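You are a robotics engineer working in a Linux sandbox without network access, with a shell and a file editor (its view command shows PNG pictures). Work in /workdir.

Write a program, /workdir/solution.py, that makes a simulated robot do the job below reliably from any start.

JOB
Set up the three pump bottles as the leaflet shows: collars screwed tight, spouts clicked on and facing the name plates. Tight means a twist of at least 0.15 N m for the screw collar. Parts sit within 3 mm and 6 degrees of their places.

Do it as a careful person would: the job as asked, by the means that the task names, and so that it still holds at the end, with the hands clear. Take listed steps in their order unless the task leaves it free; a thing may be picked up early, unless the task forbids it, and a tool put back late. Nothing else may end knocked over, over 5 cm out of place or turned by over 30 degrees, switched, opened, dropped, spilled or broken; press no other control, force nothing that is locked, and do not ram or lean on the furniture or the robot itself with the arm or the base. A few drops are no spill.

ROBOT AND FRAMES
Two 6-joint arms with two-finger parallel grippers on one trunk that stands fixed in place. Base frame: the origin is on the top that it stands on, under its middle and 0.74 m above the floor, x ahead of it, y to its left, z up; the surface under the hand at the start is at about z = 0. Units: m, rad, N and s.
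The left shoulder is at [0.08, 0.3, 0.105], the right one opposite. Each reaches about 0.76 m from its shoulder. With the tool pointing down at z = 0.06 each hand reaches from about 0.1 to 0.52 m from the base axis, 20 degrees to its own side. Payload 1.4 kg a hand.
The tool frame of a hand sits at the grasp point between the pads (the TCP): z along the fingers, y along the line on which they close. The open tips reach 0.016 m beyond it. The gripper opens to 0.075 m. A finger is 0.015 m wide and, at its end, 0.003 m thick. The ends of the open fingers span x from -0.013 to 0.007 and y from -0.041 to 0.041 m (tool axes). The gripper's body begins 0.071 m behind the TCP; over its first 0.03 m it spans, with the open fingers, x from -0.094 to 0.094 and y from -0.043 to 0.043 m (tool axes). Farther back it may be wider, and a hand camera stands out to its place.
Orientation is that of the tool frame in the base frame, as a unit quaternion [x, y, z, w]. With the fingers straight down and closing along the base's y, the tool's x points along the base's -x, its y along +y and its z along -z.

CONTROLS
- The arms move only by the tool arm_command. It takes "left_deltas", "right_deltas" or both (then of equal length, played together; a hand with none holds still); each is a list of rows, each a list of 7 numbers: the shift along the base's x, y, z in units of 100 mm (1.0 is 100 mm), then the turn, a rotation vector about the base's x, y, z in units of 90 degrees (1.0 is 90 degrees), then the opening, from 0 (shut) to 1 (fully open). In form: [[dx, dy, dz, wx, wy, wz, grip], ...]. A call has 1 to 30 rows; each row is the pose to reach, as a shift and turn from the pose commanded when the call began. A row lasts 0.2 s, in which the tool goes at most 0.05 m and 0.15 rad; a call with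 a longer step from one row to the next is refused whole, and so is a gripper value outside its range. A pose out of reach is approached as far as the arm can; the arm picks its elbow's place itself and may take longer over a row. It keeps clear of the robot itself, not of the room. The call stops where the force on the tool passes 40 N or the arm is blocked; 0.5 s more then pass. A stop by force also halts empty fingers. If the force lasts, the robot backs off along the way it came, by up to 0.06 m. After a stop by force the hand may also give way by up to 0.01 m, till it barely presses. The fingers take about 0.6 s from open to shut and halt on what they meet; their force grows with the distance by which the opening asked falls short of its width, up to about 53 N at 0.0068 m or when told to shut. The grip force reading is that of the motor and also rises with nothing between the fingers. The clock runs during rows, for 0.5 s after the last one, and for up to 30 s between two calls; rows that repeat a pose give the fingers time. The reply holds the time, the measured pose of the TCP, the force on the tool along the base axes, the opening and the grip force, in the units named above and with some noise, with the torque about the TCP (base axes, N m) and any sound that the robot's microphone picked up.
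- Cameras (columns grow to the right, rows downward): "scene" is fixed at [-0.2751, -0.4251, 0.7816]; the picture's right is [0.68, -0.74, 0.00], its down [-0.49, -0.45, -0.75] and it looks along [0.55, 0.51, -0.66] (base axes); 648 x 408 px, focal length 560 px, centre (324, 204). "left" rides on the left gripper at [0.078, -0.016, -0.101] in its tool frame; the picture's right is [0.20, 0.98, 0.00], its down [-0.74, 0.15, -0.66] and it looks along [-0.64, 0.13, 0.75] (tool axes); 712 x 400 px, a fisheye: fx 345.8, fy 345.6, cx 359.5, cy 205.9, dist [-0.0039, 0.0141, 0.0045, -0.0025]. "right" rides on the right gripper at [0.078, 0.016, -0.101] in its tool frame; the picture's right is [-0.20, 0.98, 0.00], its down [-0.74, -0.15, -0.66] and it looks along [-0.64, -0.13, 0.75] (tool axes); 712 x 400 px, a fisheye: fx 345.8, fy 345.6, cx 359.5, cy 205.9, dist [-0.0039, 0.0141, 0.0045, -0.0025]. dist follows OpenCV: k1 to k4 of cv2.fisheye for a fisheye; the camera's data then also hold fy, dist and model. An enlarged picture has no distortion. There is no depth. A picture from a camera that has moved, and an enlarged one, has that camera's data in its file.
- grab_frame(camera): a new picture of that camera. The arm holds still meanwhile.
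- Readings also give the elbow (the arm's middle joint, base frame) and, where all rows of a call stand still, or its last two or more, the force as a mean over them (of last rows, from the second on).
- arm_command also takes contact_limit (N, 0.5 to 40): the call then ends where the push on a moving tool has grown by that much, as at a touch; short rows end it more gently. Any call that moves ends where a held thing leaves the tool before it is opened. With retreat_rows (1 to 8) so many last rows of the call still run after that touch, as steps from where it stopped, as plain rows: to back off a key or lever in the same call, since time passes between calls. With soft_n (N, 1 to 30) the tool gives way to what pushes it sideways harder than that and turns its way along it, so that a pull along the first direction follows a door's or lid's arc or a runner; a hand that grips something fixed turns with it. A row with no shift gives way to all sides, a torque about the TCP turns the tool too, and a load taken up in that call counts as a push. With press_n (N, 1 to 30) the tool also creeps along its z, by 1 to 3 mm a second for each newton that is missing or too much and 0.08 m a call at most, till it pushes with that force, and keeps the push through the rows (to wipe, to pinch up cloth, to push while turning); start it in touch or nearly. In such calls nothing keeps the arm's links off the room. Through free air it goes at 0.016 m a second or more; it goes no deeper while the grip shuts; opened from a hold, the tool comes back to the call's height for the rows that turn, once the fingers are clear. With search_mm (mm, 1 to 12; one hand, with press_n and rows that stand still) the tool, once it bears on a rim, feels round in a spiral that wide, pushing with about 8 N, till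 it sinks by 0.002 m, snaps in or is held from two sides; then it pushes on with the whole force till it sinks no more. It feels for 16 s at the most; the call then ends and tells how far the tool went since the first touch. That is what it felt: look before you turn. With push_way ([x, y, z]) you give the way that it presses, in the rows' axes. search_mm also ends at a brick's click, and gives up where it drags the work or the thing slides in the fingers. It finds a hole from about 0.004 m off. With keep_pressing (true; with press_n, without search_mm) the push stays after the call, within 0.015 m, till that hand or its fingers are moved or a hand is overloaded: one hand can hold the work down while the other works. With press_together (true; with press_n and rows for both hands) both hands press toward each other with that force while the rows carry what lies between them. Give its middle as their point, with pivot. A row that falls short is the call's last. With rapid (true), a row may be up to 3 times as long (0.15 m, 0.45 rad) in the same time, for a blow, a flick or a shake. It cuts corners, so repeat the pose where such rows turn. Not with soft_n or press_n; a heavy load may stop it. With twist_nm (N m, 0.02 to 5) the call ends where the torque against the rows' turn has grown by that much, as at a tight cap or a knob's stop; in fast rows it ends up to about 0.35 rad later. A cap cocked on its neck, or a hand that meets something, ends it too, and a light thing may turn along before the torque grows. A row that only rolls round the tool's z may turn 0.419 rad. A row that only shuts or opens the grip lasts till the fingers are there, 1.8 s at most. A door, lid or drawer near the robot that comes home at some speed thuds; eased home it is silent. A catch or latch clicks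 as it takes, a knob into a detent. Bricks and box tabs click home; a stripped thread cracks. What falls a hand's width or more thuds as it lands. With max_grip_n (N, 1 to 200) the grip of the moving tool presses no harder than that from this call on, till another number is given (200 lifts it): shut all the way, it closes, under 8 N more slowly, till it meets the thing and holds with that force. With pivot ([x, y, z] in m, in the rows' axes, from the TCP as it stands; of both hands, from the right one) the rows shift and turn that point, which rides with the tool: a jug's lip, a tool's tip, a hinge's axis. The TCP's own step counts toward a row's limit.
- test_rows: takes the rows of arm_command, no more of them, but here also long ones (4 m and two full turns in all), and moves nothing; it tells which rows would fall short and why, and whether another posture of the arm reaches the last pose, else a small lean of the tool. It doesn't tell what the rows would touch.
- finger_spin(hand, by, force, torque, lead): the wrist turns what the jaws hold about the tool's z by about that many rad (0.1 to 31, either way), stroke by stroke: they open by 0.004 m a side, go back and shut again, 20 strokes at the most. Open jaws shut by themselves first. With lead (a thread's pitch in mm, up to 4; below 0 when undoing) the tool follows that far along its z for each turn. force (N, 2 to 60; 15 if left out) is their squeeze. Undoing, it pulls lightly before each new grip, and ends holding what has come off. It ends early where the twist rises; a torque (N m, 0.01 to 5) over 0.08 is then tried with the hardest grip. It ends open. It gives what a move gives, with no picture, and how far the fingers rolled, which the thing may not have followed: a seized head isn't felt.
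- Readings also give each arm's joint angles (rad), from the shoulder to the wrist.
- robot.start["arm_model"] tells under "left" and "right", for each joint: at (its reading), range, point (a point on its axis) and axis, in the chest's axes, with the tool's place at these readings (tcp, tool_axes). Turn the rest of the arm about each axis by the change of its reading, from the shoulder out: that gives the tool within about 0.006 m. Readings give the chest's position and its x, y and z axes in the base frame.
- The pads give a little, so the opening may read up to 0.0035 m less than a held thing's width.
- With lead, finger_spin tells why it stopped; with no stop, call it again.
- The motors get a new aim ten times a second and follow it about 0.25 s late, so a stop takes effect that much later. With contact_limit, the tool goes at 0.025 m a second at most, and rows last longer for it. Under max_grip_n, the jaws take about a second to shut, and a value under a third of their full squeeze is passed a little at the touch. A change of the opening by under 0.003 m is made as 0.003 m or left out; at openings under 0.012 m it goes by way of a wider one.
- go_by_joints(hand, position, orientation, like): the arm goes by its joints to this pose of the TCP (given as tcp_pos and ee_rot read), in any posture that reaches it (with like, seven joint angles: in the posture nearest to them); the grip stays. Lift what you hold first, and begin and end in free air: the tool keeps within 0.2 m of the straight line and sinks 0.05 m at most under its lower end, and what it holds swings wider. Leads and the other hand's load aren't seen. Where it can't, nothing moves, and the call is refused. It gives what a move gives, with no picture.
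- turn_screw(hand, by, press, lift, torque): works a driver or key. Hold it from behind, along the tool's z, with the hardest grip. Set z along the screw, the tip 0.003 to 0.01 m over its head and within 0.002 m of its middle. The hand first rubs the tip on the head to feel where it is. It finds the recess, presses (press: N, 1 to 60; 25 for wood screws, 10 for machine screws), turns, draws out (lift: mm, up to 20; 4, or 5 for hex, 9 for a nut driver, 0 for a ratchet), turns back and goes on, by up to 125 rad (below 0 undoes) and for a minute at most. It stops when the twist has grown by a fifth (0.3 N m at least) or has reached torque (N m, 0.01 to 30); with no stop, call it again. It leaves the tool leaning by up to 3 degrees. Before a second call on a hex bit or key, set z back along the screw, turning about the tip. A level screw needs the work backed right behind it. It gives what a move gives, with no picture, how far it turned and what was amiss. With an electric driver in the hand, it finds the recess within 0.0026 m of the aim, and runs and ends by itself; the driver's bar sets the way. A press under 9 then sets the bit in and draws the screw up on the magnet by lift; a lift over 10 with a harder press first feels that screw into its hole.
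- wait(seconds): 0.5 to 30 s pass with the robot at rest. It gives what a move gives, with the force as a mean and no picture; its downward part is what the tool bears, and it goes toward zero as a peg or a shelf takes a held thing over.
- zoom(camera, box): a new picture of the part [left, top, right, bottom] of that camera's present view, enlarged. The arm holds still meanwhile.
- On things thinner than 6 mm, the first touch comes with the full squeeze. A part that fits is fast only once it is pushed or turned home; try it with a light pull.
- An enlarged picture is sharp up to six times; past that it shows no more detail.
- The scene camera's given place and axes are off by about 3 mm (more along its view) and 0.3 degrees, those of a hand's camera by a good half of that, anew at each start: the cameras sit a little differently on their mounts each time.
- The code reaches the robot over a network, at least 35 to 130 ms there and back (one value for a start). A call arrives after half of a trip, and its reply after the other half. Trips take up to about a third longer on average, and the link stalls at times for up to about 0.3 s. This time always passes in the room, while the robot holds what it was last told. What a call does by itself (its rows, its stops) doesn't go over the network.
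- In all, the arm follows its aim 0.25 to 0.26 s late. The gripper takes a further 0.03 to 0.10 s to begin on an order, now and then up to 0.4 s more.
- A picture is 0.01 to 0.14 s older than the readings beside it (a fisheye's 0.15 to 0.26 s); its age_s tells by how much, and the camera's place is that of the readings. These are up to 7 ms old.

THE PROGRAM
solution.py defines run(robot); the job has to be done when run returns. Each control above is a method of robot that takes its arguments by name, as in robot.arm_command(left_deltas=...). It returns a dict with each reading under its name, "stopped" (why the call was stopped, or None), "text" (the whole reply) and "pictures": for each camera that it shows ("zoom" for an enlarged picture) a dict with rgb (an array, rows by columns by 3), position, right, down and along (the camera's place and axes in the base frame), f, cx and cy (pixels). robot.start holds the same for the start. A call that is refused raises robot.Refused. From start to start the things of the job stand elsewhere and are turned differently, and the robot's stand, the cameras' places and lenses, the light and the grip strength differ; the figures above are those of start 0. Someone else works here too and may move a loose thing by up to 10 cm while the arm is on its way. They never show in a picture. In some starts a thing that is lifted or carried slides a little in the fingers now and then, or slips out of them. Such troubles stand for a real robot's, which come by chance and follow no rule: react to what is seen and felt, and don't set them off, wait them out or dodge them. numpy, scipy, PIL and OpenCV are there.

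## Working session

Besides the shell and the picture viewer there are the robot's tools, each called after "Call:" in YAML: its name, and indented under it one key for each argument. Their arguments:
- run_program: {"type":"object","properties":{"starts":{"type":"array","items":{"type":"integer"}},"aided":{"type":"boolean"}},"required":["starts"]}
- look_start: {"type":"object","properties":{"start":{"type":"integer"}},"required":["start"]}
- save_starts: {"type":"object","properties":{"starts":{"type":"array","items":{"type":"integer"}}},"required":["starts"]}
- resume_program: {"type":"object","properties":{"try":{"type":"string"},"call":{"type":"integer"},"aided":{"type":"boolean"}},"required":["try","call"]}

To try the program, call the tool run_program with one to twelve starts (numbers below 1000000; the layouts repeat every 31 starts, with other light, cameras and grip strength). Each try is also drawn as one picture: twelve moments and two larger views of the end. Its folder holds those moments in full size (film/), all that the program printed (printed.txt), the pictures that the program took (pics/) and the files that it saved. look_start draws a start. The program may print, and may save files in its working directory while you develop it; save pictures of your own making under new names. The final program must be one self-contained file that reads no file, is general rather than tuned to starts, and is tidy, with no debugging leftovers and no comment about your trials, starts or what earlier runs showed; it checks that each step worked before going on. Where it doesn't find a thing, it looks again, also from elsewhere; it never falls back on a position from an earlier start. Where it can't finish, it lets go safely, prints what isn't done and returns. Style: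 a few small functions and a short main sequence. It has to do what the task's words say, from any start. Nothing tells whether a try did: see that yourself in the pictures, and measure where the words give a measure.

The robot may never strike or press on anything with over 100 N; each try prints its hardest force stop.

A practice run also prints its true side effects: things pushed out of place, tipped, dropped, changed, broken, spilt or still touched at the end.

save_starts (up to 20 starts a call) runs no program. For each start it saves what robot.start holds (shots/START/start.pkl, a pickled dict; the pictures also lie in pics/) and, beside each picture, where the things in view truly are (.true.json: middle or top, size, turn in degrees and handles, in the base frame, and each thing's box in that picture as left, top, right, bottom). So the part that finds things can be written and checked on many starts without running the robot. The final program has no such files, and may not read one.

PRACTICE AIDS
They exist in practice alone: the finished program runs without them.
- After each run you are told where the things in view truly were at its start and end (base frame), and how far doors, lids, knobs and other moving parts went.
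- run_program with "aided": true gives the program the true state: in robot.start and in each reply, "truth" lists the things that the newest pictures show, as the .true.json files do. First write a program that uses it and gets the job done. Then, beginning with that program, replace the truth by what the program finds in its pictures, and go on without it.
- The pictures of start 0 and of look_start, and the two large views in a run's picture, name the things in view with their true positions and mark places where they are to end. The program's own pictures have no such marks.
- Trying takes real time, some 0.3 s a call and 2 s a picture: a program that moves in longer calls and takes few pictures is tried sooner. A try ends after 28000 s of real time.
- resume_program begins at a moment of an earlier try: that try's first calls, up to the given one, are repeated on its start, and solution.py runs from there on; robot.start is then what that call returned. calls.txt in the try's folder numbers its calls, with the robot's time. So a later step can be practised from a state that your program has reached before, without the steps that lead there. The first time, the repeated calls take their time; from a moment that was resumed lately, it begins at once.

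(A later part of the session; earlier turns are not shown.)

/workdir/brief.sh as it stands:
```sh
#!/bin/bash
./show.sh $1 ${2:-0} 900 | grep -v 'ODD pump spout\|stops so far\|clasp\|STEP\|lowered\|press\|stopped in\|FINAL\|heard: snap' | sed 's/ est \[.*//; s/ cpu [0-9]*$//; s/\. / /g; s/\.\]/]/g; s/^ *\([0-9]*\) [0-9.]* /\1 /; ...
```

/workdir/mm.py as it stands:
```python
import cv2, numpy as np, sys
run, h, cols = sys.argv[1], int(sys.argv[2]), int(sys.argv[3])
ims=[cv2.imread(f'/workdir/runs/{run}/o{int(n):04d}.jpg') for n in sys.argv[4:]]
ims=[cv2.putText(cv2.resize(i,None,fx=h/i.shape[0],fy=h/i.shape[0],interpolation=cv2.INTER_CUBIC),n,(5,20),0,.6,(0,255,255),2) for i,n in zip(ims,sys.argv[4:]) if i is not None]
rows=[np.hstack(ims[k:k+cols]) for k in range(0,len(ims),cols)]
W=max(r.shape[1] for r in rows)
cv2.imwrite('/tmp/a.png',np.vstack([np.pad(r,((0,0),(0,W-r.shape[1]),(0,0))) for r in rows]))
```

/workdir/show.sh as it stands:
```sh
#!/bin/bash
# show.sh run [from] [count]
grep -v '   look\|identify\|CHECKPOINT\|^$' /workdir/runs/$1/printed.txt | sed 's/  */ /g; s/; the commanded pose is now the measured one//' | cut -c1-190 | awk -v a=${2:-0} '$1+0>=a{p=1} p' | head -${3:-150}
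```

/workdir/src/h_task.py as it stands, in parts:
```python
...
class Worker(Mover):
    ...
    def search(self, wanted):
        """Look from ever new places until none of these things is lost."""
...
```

Call:
resume_program:
  try: "041_start41"
  call: 545
  aided: true

```text
start 41: the program ran to its end; ended at 1101 s after 33 calls; force stops 0; side effects: none; picture: runs/044_start41/film.png
truly, at the start (base frame, m): blue square bottle middle [0.461, -0.348, 0.052], turned 152.0 degrees; white pump middle [0.42, 0.16, 0.072], turned 72.0 degrees; blue name plate middle [0.339, 0.11, 0.024], turned -108.0 degrees; cream square bottle middle [0.053, -0.114, 0.052], turned 126.0 degrees; white pump middle [0.361, 0.179, 0.072], turned 72.0 degrees; cream name plate middle [0.28, 0.129, 0.024], turned -108.0 degrees; red square bottle middle [0.31, -0.265, 0.052], turned -45.0 degrees; white pump middle [0.302, 0.198, 0.072], turned 72.0 degrees; red name plate middle [0.398, 0.091, 0.024], turned -108.0 degrees; screw collar middle [0.177, -0.075, 0.008], turned -91.0 degrees; pump spout middle [0.201, -0.26, 0.011], turned -118.0 degrees; screw collar middle [0.227, -0.019, 0.008], turned -98.0 degrees; pump spout middle [0.355, -0.354, 0.011], turned 11.0 degrees; screw collar middle [0.112, 0.059, 0.008], turned -79.0 degrees; pump spout middle [0.447, -0.204, 0.011], turned 6.0 degrees; medium hair roller middle [0.363, 0.261, 0.031], turned 90.0 degrees
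truly, at the end (base frame, m): blue square bottle middle [0.354, -0.015, 0.06], turned -91.0 degrees; white pump middle [0.354, -0.165, 0.086], turned 91.0 degrees; blue name plate middle [0.339, 0.11, 0.024], turned -108.0 degrees; cream square bottle middle [0.354, -0.09, 0.06], turned 178.0 degrees; white pump middle [0.354, -0.09, 0.086], turned 41.0 degrees; cream name plate middle [0.28, 0.129, 0.024], turned -108.0 degrees; red square bottle middle [0.354, -0.165, 0.06], turned -2.0 degrees; white pump middle [0.354, -0.015, 0.086], turned 42.0 degrees; red name plate middle [0.398, 0.091, 0.024], turned -108.0 degrees; screw collar middle [0.354, -0.165, 0.109], turned -143.0 degrees; pump spout middle [0.339, -0.165, 0.149], turned -90.0 degrees; screw collar middle [0.354, -0.09, 0.109], turned -122.0 degrees; pump spout middle [0.339, -0.015, 0.149], turned -90.0 degrees; screw collar middle [0.354, -0.015, 0.109], turned -62.0 degrees; pump spout middle [0.339, -0.089, 0.149], turned -92.0 degrees; toy duck middle [0.21, -0.57, 0.021], turned -60.0 degrees
                                                                                                                                                                                                                                                                                                                                                                                                                                                                                                                                                                                                                                                                                                                                                                                                                                                                                                                                                                                                                                                                                                                                                                                                                                                                                                                                                               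                                                                                                                                                                                                                                                                                                                                                                                                                                                                                                                                                                                                                                                                                                                                                                                                                                                                                                                                                                                                                                                                                                                                                                                                                                   -
```

```bash
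cd /workdir; ls runs | tail -2; for r in $(ls runs | tail -2); do ./brief.sh $r | grep -v ODD | cut -c1-140 | head -40; done
```

```text
043_start34
044_start41
041_start34 554
554 PICK name plate [453 33 8] right tilt 47
566 ARRIVED OFF 17 right
578 lined [0 -0] [1.5 0.4 5.1 1.4 0.3 0.4] | [305 -215 54] foot 38 yaw -92 tilt 1
580 entered [-0.2 -0.2 -5 0.4 2.5 -0.1] | [304 -215 44] foot 28 yaw -91 tilt 4
586 SITS name plate [-0 -0.4 0.2 -0 0.1 -1 ] | [303 -216 38] foot 22 yaw -91 tilt 0
590 LEAN 2.0 [-1.5 2.1 -0.2 0 -0.8 -0.4] | [303 -216 38] foot 22 yaw -91 tilt 0
Trouble: the name plate leans
590 RECOVER ['_run_module_as_main:203', '<module>:75', 'run:1803', 'insist:1585']
590 PICK name plate [303 -218 22] right tilt 47
620 lined [0 0] [1.7 0.4 5.4 1.2 -0.4 -0.4] | [303 -215 54] foot 38 yaw -89 tilt 7
623 entered [-2 -0.4 -7.4 0.6 2.4 -0.3] | [302 -216 43] foot 27 yaw -89 tilt 5
631 SITS name plate [-1.5 -0 -0.3 -0.2 0.1 0.3] | [302 -215 38] foot 22 yaw -90 tilt 7
636 LEAN 5.0 [-0.5 1.9 0 -0 -8.1 0.4] | [302 -215 38] foot 22 yaw -90 tilt 7
Trouble: the name plate leans
636 RECOVER ['_run_module_as_main:203', '<module>:75', 'run:1803', 'insist:1585']
636 PICK name plate [304 -218 22] right tilt 47
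678 lined [-0 0] [1.5 0.4 4.5 0.2 -1.4 -0.7] | [305 -214 53] foot 37 yaw -90 tilt 1
680 entered [-0.9 -0.4 -6.8 -0.8 1 -0.6] | [303 -215 43] foot 26 yaw -90 tilt 2
685 SITS name plate [0.3 1.1 0.1 0 0.1 -0.1] | [303 -214 38] foot 22 yaw -90 tilt 0
689 LEAN 1.7 [0.5 2.1 -0.1 -0 -3.8 0.5] | [303 -214 38] foot 22 yaw -90 tilt 0
689 PICK name plate [397 24 7] right tilt 47
710 lined [0 0] [-0 0.6 3.9 0.5 0.2 1.9] | [302 -65 54] foot 37 yaw -90 tilt 7
713 entered [-1 -0.4 -5.6 -0.9 1.1 1.7] | [301 -66 44] foot 28 yaw -90 tilt 6
719 SITS name plate [-0.9 -0.1 -0.7 0 -0 -0.6] | [302 -65 38] foot 22 yaw -90 tilt 6
724 LEAN 4.8 [-4.9 -0.7 -0 0 0.1 -0.1] | [302 -65 38] foot 22 yaw -90 tilt 6
Trouble: the name plate leans
724 RECOVER ['_run_module_as_main:203', '<module>:75', 'run:1803', 'insist:1585']
724 PICK name plate [300 -71 22] right tilt 47
745 lined [-0 0] [0.7 0.6 3.9 -0.7 0.1 0.3] | [302 -65 54] foot 37 yaw -89 tilt 6
747 entered [-0.1 -0.5 -4.7 -1.8 0.7 0.1] | [302 -65 45] foot 28 yaw -89 tilt 6
753 SITS name plate [-1.3 1.1 -0.8 0 0.1 -0.2] | [302 -64 38] foot 22 yaw -90 tilt 7
Trouble: the name plate is not in its slot
758 RECOVER ['<module>:75', 'run:1803', 'insist:1585', 'lean:1728']
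761 PICK name plate [304 -69 21] right tilt 47
784 lined [-0 0] [0.8 0.7 2.8 -0.7 0.1 0.1] | [303 -65 52] foot 36 yaw -90 tilt 2
786 entered [0.2 -0.5 -5.1 -1.7 0.9 -0 ] | [303 -65 44] foot 28 yaw -90 tilt 3
792 SITS name plate [-0.4 0.8 -0.1 0.2 0.2 -0.4] | [302 -65 38] foot 22 yaw -90 tilt 0
797 LEAN 2.6 [-3.5 -0.7 0 0.1 1.5 0.3] | [302 -65 38] foot 22 yaw -90 tilt 0
Trouble: the name plate leans
041_start41 545
545 PICK spout [354 -343 0] right tilt 30
553 SLID spout [0.5 0.1 3.4 3 2.3 -0.7] | [352 -352 55] foot 43 yaw 12 tilt 1
565 lined [0 -0] [0.4 0.9 4.8 -1.4 -0.3 -0.7] | [339 -15 161] foot 149 yaw -90 tilt 3
568 entered [-2.3 1.2 -5.4 -0.1 -0.4 -1 ] | [342 -15 151] foot 139 yaw -90 tilt 2
575 SITS spout [0.3 0.8 -0 0 0.1 -1.5] | [339 -15 149] foot 138 yaw -90 tilt 0
Not done: name plate (blue), name plate (cream), name plate (red)
578 END cpu 10 real 1264
- -
```

```bash
cd /workdir && grep -H 'LEAN' runs/03[3-9]*/printed.txt runs/04*/printed.txt | sed 's/  */ /g' | python3 -c "
import sys,re,collections
T=collections.defaultdict(list)
for l in sys.stdin:
    m=re.search(r'LEAN ([\d.]+).*tilt (\d+)',l)
    if m: T[int(m[2])].append(float(m[1]))
for t in sorted(T): print(t,len(T[t]),sorted(T[t]))
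"; ./brief.sh 043_start34 | grep -v ODD | cut -c1-140 | tail -12; grep -h 'SITS name' runs/03[3-9]*/printed.txt runs/04*/printed.txt -B8 | grep 'entered\|SITS' | sed 's/.*\(entered\|SITS\).*tilt \([0-9]*\).*/\1 \2/' | paste - - | sort -k2 -n | uniq -c
```

```text
0 61 [0.0, 0.0, 0.0, 0.0, 0.0, 0.0, 0.1, 0.1, 0.1, 0.1, 0.1, 0.1, 0.1, 0.1, 0.1, 0.1, 0.1, 0.1, 0.1, 0.2, 0.2, 0.2, 0.2, 0.3, 0.3, 0.3, 0.3, 0.3, 0.3, 0.3, 0.3, 0.3, 0.3, 0.3, 0.3, 0.3, 0.3, 0.3, 0.3, 0.3, 0.3, 0.4, 0.4, 0.4, 0.4, 0.4, 0.4, 0.4, 0.4, 0.5, 0.5, 0.5, 0.5, 0.6, 0.6, 0.7, 0.7, 0.7, 1.7, 2.0, 2.6]
2 1 [1.1]
3 1 [1.5]
4 2 [1.7, 2.1]
5 2 [2.4, 2.5]
6 1 [4.8]
7 4 [3.2, 3.3, 3.3, 5.0]
90 1 [0.0]
Trouble: the name plate leans
797 RECOVER ['_run_module_as_main:203', '<module>:75', 'run:1803', 'insist:1585']
797 PICK name plate [302 -71 22] right tilt 47
815 SLID name plate [-1.2 0.1 -1.8 4.7 -4.6 -0 ] | [302 -64 53] foot 35 yaw -89 tilt 5
817 lined [-0 0] [0.5 0.6 2.8 3.2 -4.5 1.2] | [302 -66 53] foot 35 yaw -87 tilt 4
835 lined [0 -0] [0.2 0.6 4.8 -0.2 1.4 1 ] | [303 -65 55] foot 38 yaw -88 tilt 3
837 entered [0.5 -0.3 -4.4 -1.3 2 0.4] | [304 -65 45] foot 29 yaw -88 tilt 4
842 SITS name plate [0.1 1.2 0.1 0.1 0.1 -0.5] | [303 -64 38] foot 22 yaw -89 tilt 0
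847 LEAN 0.6 [-1.6 -0.6 0 0 1.8 0.9] | [303 -64 38] foot 22 yaw -89 tilt 0
The three pump bottles are set up.
848 END cpu 90 real 1857
- -
     22 entered 1	SITS 0
     34 entered 2	SITS 0
      2 entered 2	SITS 1
      1 entered 2	SITS 2
      1 entered 2	SITS 4
      1 entered 2	SITS 5
     12 entered 3	SITS 0
      2 entered 3	SITS 1
      1 entered 3	SITS 3
      1 entered 3	SITS 5
      1 entered 3	SITS 6
      1 entered 3	SITS 7
      7 entered 4	SITS 0
      1 entered 4	SITS 1
      2 entered 4	SITS 4
      1 entered 5	SITS 0
      1 entered 5	SITS 4
      3 entered 5	SITS 7
      1 entered 6	SITS 5
      1 entered 6	SITS 6
      2 entered 6	SITS 7
      1 entered 9	SITS 6
      1 entered 16	SITS 6
      1 entered 75	SITS 90
```

```bash
cd /workdir && grep -B4 'LEAN\|not in its slot' runs/043_start34/printed.txt | grep 'look s z\|LEAN\|slot' | sed 's/  */ /g' | cut -c1-130; python3 mm.py 043_start34 300 4 588 590 634 636 722 724 756 758 795 797
```

```text
 588 look s z tr39? bo52 bo55 bo55 pu44? co33! co33! sp12? sp10! na53 na98
 590 look s z tr45? bo50 bo67 bo55 pu22? co32! co25! sp8? sp9! na57 na96
 590 1131.2 LEAN 2.0 [-1.5 2.1 -0.2 0. -0.8 -0.4] | TRUE [ 303. -216. 38.] foot 22 yaw -91 tilt 0 est [ 302. -218.]
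 634 look s z tr46? bo50 bo65 bo55 pu65 co35! co32! sp10? sp11! na60 na92
 636 look s z tr47? bo58 bo65 bo55 pu52 co34! co31! sp24? sp10! na60 na96
 636 1207.7 LEAN 5.0 [-0.5 1.9 0. -0. -8.1 0.4] | TRUE [ 302. -215. 38.] foot 22 yaw -90 tilt 7 est [ 301. -218.]
 687 look s z tr46? bo54 bo60 bo55 pu61 co31! co38! sp12? sp10! na57 na86
 689 look s z tr46? bo54 bo65 bo55 pu65 co29! co38! sp8? sp13! na64 na85
 689 1294.1 LEAN 1.7 [ 0.5 2.1 -0.1 -0. -3.8 0.5] | TRUE [ 303. -214. 38.] foot 22 yaw -90 tilt 0 est [ 303. -218.]
 722 look s z tr44! ra17? bo42? co23? na55 na62
 724 look s z tr45! ra17? bo40? co22? na55 na60
 724 1358.5 LEAN 4.8 [-4.9 -0.7 -0. 0. 0.1 -0.1] | TRUE [302. -65. 38.] foot 22 yaw -90 tilt 6 est [300. -71.]
 756 look s z tr45! ra12? bo42? co21? na64 na49!
 758 look s z tr43! ra8? bo42? co23? na66 na49!
Trouble: the name plate is not in its slot
 795 look s z tr42! ra8? bo44? co30! na58 na68
 797 look s z tr43! ra13? bo45? co24? na65 na68
 797 1484.7 LEAN 2.6 [-3.5 -0.7 0. 0.1 1.5 0.3] | TRUE [302. -65. 38.] foot 22 yaw -90 tilt 0 est [302. -71.]
 845 look s z tr57 ra4? bo21? co28! na57 na70
 847 look s z tr61 ra4? bo19? co31? na55 na70
 847 1566.7 LEAN 0.6 [-1.6 -0.6 0. 0. 1.8 0.9] | TRUE [303. -64. 38.] foot 22 yaw -89 tilt 0 est [303. -70.]
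```

View /tmp/a.png

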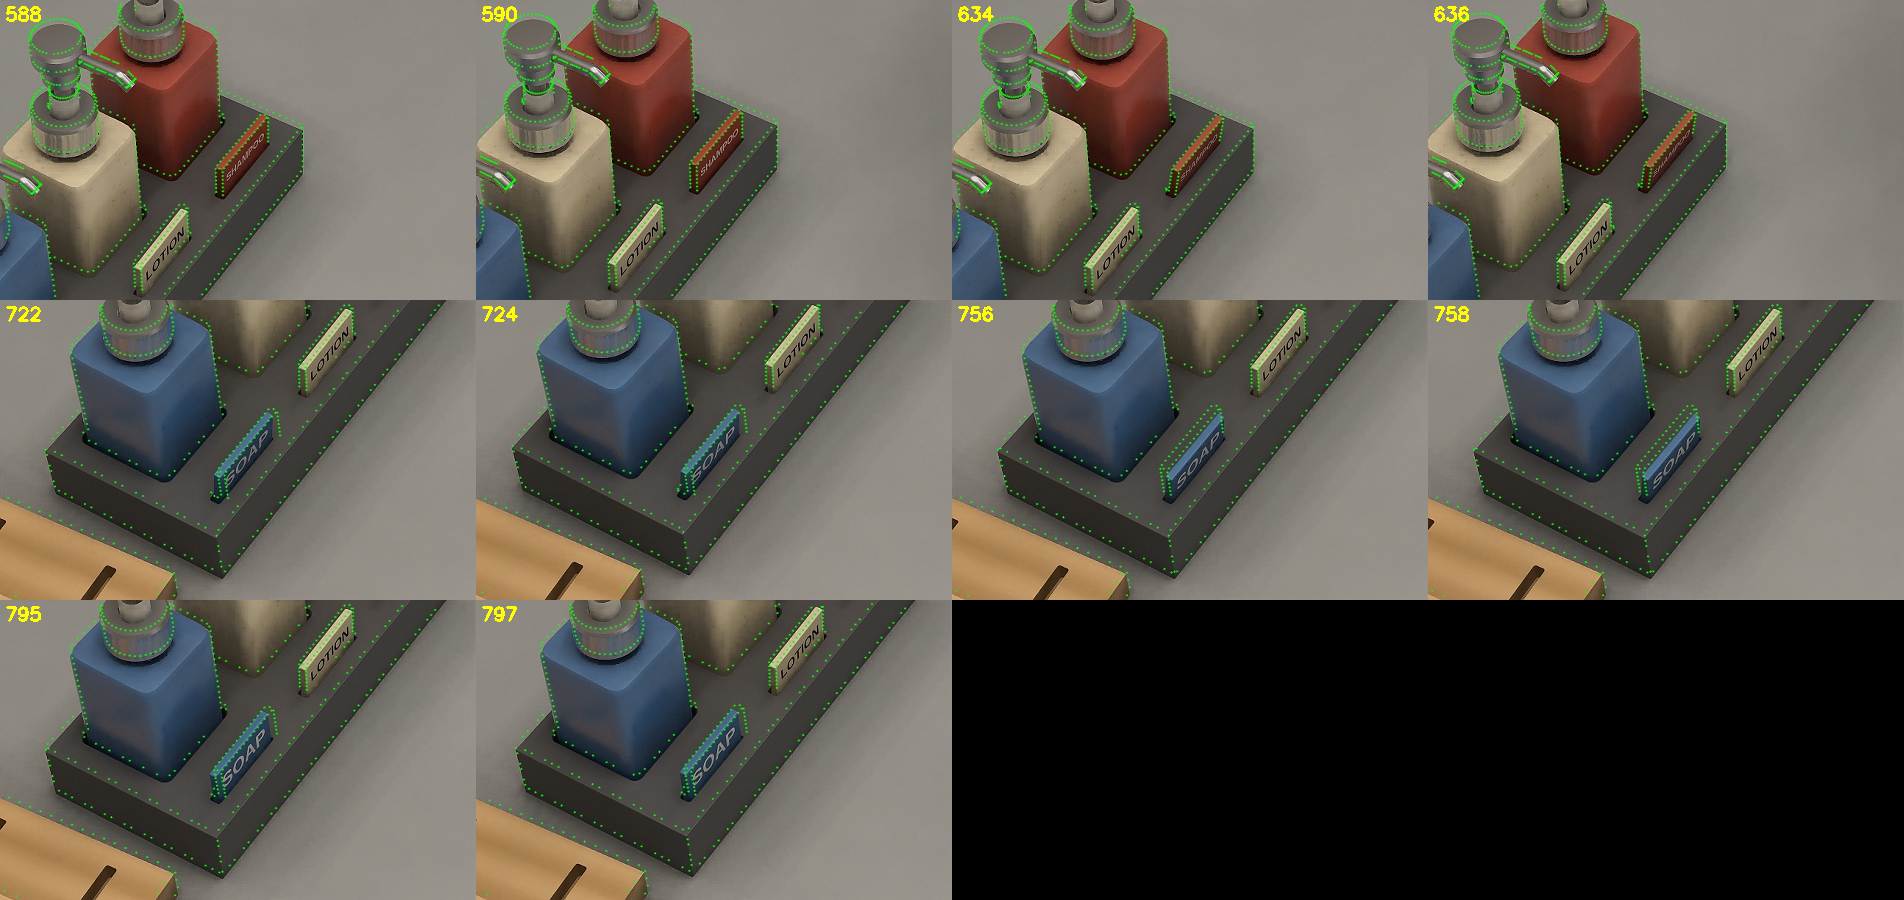

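```bash
cd /workdir && wc -l src/*.py && cat build.sh && cat src/i_job.py
```

```text
   94 src/a_geometry.py
  206 src/b_shapes.py
   96 src/c_belief.py
  184 src/d_vision.py
  158 src/e_arm.py
  214 src/f_world.py
  218 src/g_motion.py
  311 src/h_task.py
  160 src/i_job.py
 1641 total
#!/bin/bash
# build.sh experiment.py : dev build
cd /workdir; cat src/[a-z]_*.py dev.py "$@" tail.py > solution.py; python3 -m py_compile solution.py && wc -l solution.py
# ---------------------------------------------------------------- the job

class Job(Worker):
    def __init__(self, robot):
        super().__init__(robot)
        self.seated, self.tight, self.redone = {}, [], collections.Counter()

    def seat(self, shape, colour):
        y = POCKETS[colour] * MM
        if shape is BOTTLE:
            return Seat(self.tray, at(.014, y, .008), .041, [(.0257, .008, .002)])
        if shape is PLATE:
            return Seat(self.tray, at(-.037, y, .022), .027, [(.0117, .006, .001)])
        if shape is PUMP:
            return Seat(self.seated[BOTTLE, colour], at(z=.016), .103, [(.088, .007, .004)])
        pump = self.seated[PUMP, colour]
        if shape is COLLAR:
            return Seat(pump, at(z=.083), .056, [(.026, .008, .003), (.007, .006, .001)])
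        return Seat(pump, at(z=.114, yaw=heading(self.tray.seen_from(pump)()) + np.pi), .025, [(.01, .008, .001)])

    def open_pairs(self, things):
        """Each of the things that isn't seated, with the colour of each free seat that it may take."""
        shape = things[0].shape
        pairs = zip(self.by_colour(things), POCKETS) if shape in (BOTTLE, PLATE) else itertools.product(things, POCKETS)
        return [(thing, colour) for thing, colour in pairs
                if thing not in self.seated.values() and (shape, colour) not in self.seated]

    def install(self, things):
        """Seat the one of the things that is easiest to seat, and return the colour of its seat."""
        self.search(self.things)
        shape = things[0].shape

        def cost(pair):
            return self.plan(pair[0], self.seat(shape, pair[1]))[0]
        pairs = self.open_pairs(things)
        astray = [(thing, colour) for thing, colour in pairs if thing.parent not in (None, self.rack) or thing.sought is not shape]
        thing, colour = min(astray or pairs, key=cost)
        for k in range(3):
            if np.isinf(cost((thing, colour))) or (k == 0 and shape is SPOUT and thing.parent in self.arms):
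                self.move(thing, self.stopover(thing, self.seat(shape, colour)))
        self.move(thing, self.seat(shape, colour))
        if shape is PLATE and self.lean(thing, self.seat(shape, colour)) > (1.6 + .3 * self.redone[colour]) * MM:
            self.redone[colour] += 1
            raise Trouble('the name plate leans')
        self.seated[shape, colour] = thing
        return colour

    def lean(self, plate, seat):
        """How far the plate's top is off its slot's middle.  The right arm may hide it from the scene camera."""
        plate.put(self.tray, seat.rest, np.array([1.5 * MM, .7 * MM, .2 * MM, .2 * DEG, 4 * DEG, DEG]))
        verdicts = []
        for posture in SWUNG_OUT, PARKED:
            self.travel(self.arms[1], posture)
            verdicts.append(self.look(None, plate.middle(), .06).found[plate])
        plate.put(self.tray, plate.seen_from(self.tray)(), doubt(.5, .3, .3, 1))
        if False in verdicts and True not in verdicts:
            raise Trouble('the name plate is not in its slot', plate)
        return abs((inv(seat.rest) @ plate.rest @ at(z=.032))[0, 3])

    def recover(self, missing):
        """Get the hands into free air, and find out about what went missing."""
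        for arm in self.arms:
            thing = arm.held
            if thing and arm.width > thing.shape.width - .005:
                self.relax(arm)
                self.lift(arm, thing.shape.rise)
            elif norm(arm.q - PARKED) > .2:
                if thing:
                    arm.held = None
                    self.lose(thing)
                self.grip(arm, min(max(arm.opening, arm.width + .012), OPEN))
                self.lift(arm)
                if thing:
                    return self.retrace(thing, np.r_[arm.pose()[:2, 3], .02])
        if missing and missing.known():
            self.verify(missing)

    def retrace(self, thing, below):
        """See if a dropped thing fell back to where it came from, onto the seat that it was bound for, or below."""
        for seat in filter(None, (self.origin, self.target)):
            thing.put(seat.parent, seat.rest, LOOSE)
            if self.look(self.view(self.arms, thing.halo()), thing.middle()).found[thing]:
                return
        self.lose(thing)
        if not thing.sought.upright:
            self.examine(thing, below, .12)

    def verify(self, thing):
        """Look for a missing thing from a good place.  What isn't there, it or what bears it, is lost."""
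        arm = self.view([arm for arm in self.arms if arm.held] or self.arms, thing.halo())
        for suspect in thing.base(), thing:
            if not self.spot(arm, suspect):
                return self.lose(suspect)

    def insist(self, step, *arguments):
        """Do the step, and begin it anew after a trouble."""
        last = None
        for arm in self.arms:
            arm.refused = arm.refused[:0]
        for _ in range(8):
            try:
                if last:
                    self.recover(last.missing)
                return step(*arguments)
            except Trouble as trouble:
                print('Trouble:', trouble)
                last = trouble
        raise last

    def tighten(self, colour):
        self.search(self.things)
        self.screw(self.seated[COLLAR, colour], self.seated[BOTTLE, colour])
        self.tight.append(colour)

    def assemble(self, things):
        for _ in POCKETS:
            colour = self.insist(self.install, things)
            if things is self.collars:
                self.insist(self.tighten, colour)

    def withdraw(self):
        """Set down what is still held, and park."""
        for arm in self.arms:
            if arm.held:
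                self.move(arm.held, min(self.spare_seats(arm.held), key=lambda seat: self.plan(arm.held, seat)[0]))
        for arm in self.arms:
            self.park(arm)

    def let_go(self):
        """The last resort: lower what is held till it touches, and open the hand."""
        for arm in self.arms:
            if arm.held:
                with contextlib.suppress(Trouble):
                    self.glide(arm, arm.pose(), raised(arm.pose(), -arm.held.pose()[2, 3]), speed=.2, contact_limit=20)
                with contextlib.suppress(Trouble):
                    self.grip(arm, arm.held.shape.gape)
                    self.lift(arm)

    def report(self):
        undone = [f'{things[0].name} ({colour})' for things in self.kinds for colour in POCKETS
                  if (things[0].shape, colour) not in self.seated]
        undone += [f'tightening ({colour})' for colour in POCKETS if colour not in self.tight]
        print('Not done: ' + ', '.join(undone) if undone else 'The three pump bottles are set up.')


def run(robot):
    job = Job(robot)
    try:
        job.discover(job.shoot())
        job.unfold()
        job.insist(job.survey)
        for things in job.kinds:
            job.assemble(things)
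    except Trouble as trouble:
        print('Giving up:', trouble)
    try:
        job.insist(job.withdraw)
    except Trouble:
        job.let_go()
    job.report()
```

```bash
cd /workdir && cat src/f_world.py
```

```text
# ---------------------------------------------------------------- what is where

TINTS = {'blue': (-.25, .27), 'cream': (.08, -.16), 'red': (.65, -.15)}
ON_TABLE, SURPRISE = doubt(8, .05, .05, 5), doubt(4, 4, .8, .8)
PUSHED, NUDGED, SLID = doubt(8, .5, .1, 8), doubt(1, 1, 4, 2), doubt(3, 12, 6, 4)


class Trouble(Exception):
    """A step did not work, maybe since a thing is missing."""

    def __init__(self, text, missing=None):
        super().__init__(text)
        self.missing = missing


class World:
    def __init__(self, robot):
        self.robot, self.belief, self.rng = robot, Belief(), np.random.default_rng(0)
        self.arms = [Arm(self.belief, robot.start, name) for name in ('left', 'right')]
        self.scene = Frame(self.belief, None, camera_pose(robot.start['pictures']['scene']), doubt(3, 5, .3, .3))
        self.lenses = {name: Picture(data) for name, data in robot.start['pictures'].items()}
        self.tray, self.rack, self.leaflet = self.things = [
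            Thing(self.belief, name, shape) for name, shape in (('tray', TRAY), ('rack', RACK), ('leaflet', LEAFLET))]
        self.bottles, self.pumps, self.collars, self.spouts, self.plates = self.kinds = [
            [Thing(self.belief, name, shape) for _ in POCKETS] for name, shape in
            (('bottle', BOTTLE), ('pump', PUMP), ('collar', COLLAR), ('spout', SPOUT), ('name plate', PLATE))]
        self.things += sum(self.kinds, [])
        self.body, self.home = POLE + [(at(*arm.points[0, :2]) @ place, size) for arm in self.arms for place, size in FOOT], None
        for pump, hole, plate, slot in zip(self.pumps, RACK_HOLES, self.plates, RACK_SLOTS):
            pump.put(self.rack, hole, doubt(.7, .3, .5, 0))
            plate.put(self.rack, slot, doubt(.6, .3, .3, 1))

    def ask(self, control, **arguments):
        try:
            return getattr(self.robot, control)(**arguments)
        except self.robot.Refused as refusal:
            raise Trouble(f'{control} was refused: {refusal}')

    def known(self):
        return [thing for thing in self.things if thing.known()]

    def lost(self):
        return [thing for thing in self.things if thing.rest is None]

    def lose(self, thing):
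        """Forget where the thing is.  It will be sought together with all that it bears."""
        load = [(other.seen_from(thing)(), other.shape) for other in self.known() if other.base() is thing]
        thing.sought = thing.shape.fallen or thing.shape
        if len(load) > 1:
            thing.sought = Shape([turned(T, shape.edges) for T, shape in load],
                                 [(T @ place, size) for T, shape in load for place, size in shape.solids],
                                 thing.shape.middle / MM, heading(thing.pose()) / DEG + np.arange(-40, 41, 4))
        thing.rest = thing.parent = None

    def solids(self, *without):
        solids = self.body + [solid for thing in self.known() if thing not in without for solid in thing.solids()]
        return solids + [(self.home @ place, size) for place, size in NEIGHBOURS if self.home is not None]

    def region(self):
        """Low and high corner of the table's part where the things of the job may be."""
        return np.array([[.05, -.55], [.55, .45]]) if self.home is None else TABLE + self.home[:2, 3]

    def shoot(self, arm=None, point=None, radius=.05):
        """A picture from an arm's camera or the scene's, enlarged around a point if one is given."""
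        name, camera = (arm.name, arm.camera) if arm else ('scene', self.scene)
        lens = self.lenses[name]
        if point is None:
            data = self.ask('grab_frame', camera=name)['pictures'][name]
        else:
            spot = apply(inv(camera.pose()), point[None])
            half = np.clip(radius * lens.f / norm(spot), 60 if arm else 34, 195) * np.array([1 if arm else 1.588, 1])
            centre = lens.project(spot)[0].clip(half, lens.size - half)
            data = self.ask('zoom', camera=name, box=np.r_[centre - half, centre + half].tolist())['pictures']['zoom']
        picture = Picture(data)
        aim = inv((arm.read_pose if arm else np.eye(4)) @ camera.rest) @ camera_pose(data)
        picture.arm, picture.pose = arm, lambda X=None: camera.pose(X) @ aim
        self.block_view(picture)
        table = apply(inv(picture.pose()), lattice(self.region(), .015))
        table = table[picture.sees(table)]
        if point is None and len(table) > 300:
            lens.white = np.median(picture.tints(table), 0)
        picture.white = lens.white
        return picture

    def block_view(self, picture, thing=None):
        balls = np.vstack([arm.balls(arm.q, arm.width) for arm in self.arms if thing not in arm.fingers])
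        picture.block(inv(picture.pose()), self.solids(thing), balls)

    def measure(self, picture, thing, slack=None):
        """Fit the thing and take that in if it agrees.  True, False, or None where too little of it shows.

        With slack, it may lie that much farther off if it agrees clearly better there; a held thing hardly rises."""
        if not picture.inside(apply(thing.seen_from(picture)(), thing.shape.edges[::7, :3])).any():
            return None
        T, J = self.belief.linear(thing.seen_from(picture))
        self.block_view(picture, thing)
        visible, S = partial(picture.visible, thing.shape), J @ self.belief.P @ J.T
        fit = picture.fit(visible, T, S)
        if slack is not None and fit and fit.agreement < .87:
            slack = slack * (thing.shape.seen if fit.agreement > .62 else 1)
            wide = picture.fit(visible, T, S + J[:, thing.block] * slack ** 2 @ J[:, thing.block].T)
            self.note(picture, thing, T, J, None, fit); self.note(picture, thing, T, J, slack, wide)
            if (wide and wide.agreement > max(.6, min(fit.agreement + .25, fit.agreement / 2 + .52)) and wide.shown > .7 * fit.shown
                    and (thing.parent not in self.arms or wide.twist[2] < .008)):
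                thing.loosen(slack)
                fit = wide
        self.note(picture, thing, T, J, None, fit)
        if fit is None or fit.agreement < .5:
            return False if fit and fit.shown > .4 else None
        self.belief.fuse(J, fit.H, fit.b)
        if fit.shown > .4 and np.any(picture.white) and thing.shape in (BOTTLE, PLATE):
            thing.tints.append(np.median(picture.tints(apply(thing.seen_from(picture)(), thing.shape.balls[:, :3])), 0))
        return True

    def align(self, picture):
        """Find a hand camera's pose from all things at once, which is safer than from any one."""
        arm, edges = picture.arm, []
        for thing in self.known():
            if thing not in (arm.held, self.leaflet):
                self.block_view(picture, thing)
                seen, _ = picture.visible(thing.shape, thing.seen_from(picture)(), 100)
                edges.append(turned(thing.seen_from(self.tray)(), seen))
        edges = np.vstack(edges)
        T, J = self.belief.linear(self.tray.seen_from(picture))
        S, slack = J @ self.belief.P @ J.T, J[:, arm.wobble] * SURPRISE
        fit = picture.fit(lambda T: (edges[picture.inside(apply(T, edges[:, :3]))], 1), T, S + slack @ slack.T)
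        self.note(picture, self.tray, T, J, None, fit)
        if fit and fit.agreement > .55:
            if fit.twist @ np.linalg.solve(np.eye(6) + fit.H @ S, fit.H @ fit.twist) > 30:
                self.belief.fade(arm.wobble, 1, SURPRISE)
            self.belief.fuse(J, fit.H, fit.b)

    def note(self, *a):
        pass

    def look(self, arm=None, point=None, radius=.07, slacks={}):
        """Refine everything from a new picture, which keeps for each thing whether it was there."""
        picture = self.shoot(arm, point, radius)
        if arm and point is None and self.tray.known():
            self.align(picture)
        things = (arm.fingers if arm else []) + [thing for thing in self.known() if thing is not self.leaflet]
        slacks = ({self.tray: PUSHED, self.rack: PUSHED} if point is None else {arm and arm.held: SLID}) | slacks
        picture.found = {thing: self.measure(picture, thing, slacks.get(thing)) for thing in things}
        return picture

    def candidates(self, picture, shape, region):
        """Free places where the picture shows the shape, as (merit, pose), best first."""
        self.block_view(picture)
        view, ranked, solids = inv(picture.pose()), [], self.solids(None if shape.upright else self.tray)
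        for T in picture.scan(shape, view, region):
            J = self.belief.linear(lambda X: inv(picture.pose(X)) @ T)[1] * (self.home is None)
            fit = picture.fit(partial(picture.visible, shape), view @ T, J @ self.belief.P @ J.T + shape.loose)
            if fit and fit.shown > .4 and (shape is LEAFLET or gaps(placed(T, shape.balls), solids).min() > -.008):
                twist_found = fit.twist * ([1, 1, 0, 0, 0, 1] if shape.upright else 1)
                ranked.append((fit.agreement * min(1, fit.shown + .3), T @ moved(twist_found)))
        return sorted(ranked, key=lambda candidate: -candidate[0])

    def identify(self, arm, point):
        """Take an enlarged picture of the place and see which of the lost parts is there."""
        picture, best = self.shoot(arm, point, .06), (.7, None, None)
        for thing in {thing.shape: thing for thing in self.lost() if isinstance(thing.shape, Part)}.values():
            for agreement, T in self.candidates(picture, thing.shape, point[:2] + [[-.02], [.02]])[:1]:
                best = (agreement, T, thing) if agreement > best[0] else best
        if best[2]:
            best[2].tints = []
            best[2].put(None, best[1], ON_TABLE)
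            self.measure(picture, best[2])

    def discover(self, picture):
        """Search the picture for all that is lost, the big things first."""
        for thing, needed in (self.tray, .76), (self.rack, .8), (self.leaflet, .62):
            if not thing.known() and (thing is self.tray or self.tray.known()):
                region = self.home[:2, 3] + [[.12, -.15], [.26, .15]] if thing is self.leaflet else self.region()
                for merit, T in self.candidates(picture, thing.sought, region)[:1]:
                    if merit > (needed if thing.sought is thing.shape else .6):
                        thing.put(None, T, ON_TABLE)
                        self.measure(picture, thing)
                        self.home = T if self.home is None else self.home
        for shape in BOTTLE, COLLAR, SPOUT:
            def wanted():
                return all(isinstance(thing.shape, Part) for thing in self.lost()) and shape in [thing.shape for thing in self.lost()]
            for merit, T in self.candidates(picture, shape, self.region()) if wanted() else []:
                if merit > .45 and wanted() and gaps(placed(T, shape.balls), self.solids()).min() > -.008:
                    self.identify(picture.arm, apply(T, shape.middle[None])[0])

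    def traces(self, picture, thing, region):
        """Candidates for a fallen thing, by its colour if it has one."""
        return self.candidates(picture.around(np.median(thing.tints, 0)) if thing.tints else picture, thing.sought, region)

    @staticmethod
    def reconcile(shots, shape, T):
        """Fit a guess to each of the pictures in turn, twice.  Returns how well it then agrees, and the pose."""
        S, merits = shape.loose, []
        for picture, view in shots * 2:
            fit = picture.fit(partial(picture.visible, shape), view @ T, S)
            merits.append(fit.agreement * min(1, fit.shown + .5) if fit else 0)
            if fit:
                T, S = T @ moved(fit.twist), inv(inv(S) + fit.H) + np.diag(doubt(1.2, 1.2, .3, .3) ** 2)
        return np.mean(merits[len(shots):]), T

    def covered(self, picture, points):
        """Where a small part would have shown whole in the picture."""
        self.block_view(picture)
        view = inv(picture.pose())
        near = norm(apply(view, points), axis=1) < 2 * picture.pose()[2, 3]
        return near & np.all([picture.sees(apply(view, points + .012 * side)) for side in FACES[:16:4]], 0)

    @staticmethod
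    def by_colour(things):
        """The three things in the order of the pockets."""
        return min(itertools.permutations(things), key=lambda order: sum(
            norm(np.median(thing.tints, 0) - TINTS[colour]) ** 2 for colour, thing in zip(POCKETS, order) if thing.tints))
```

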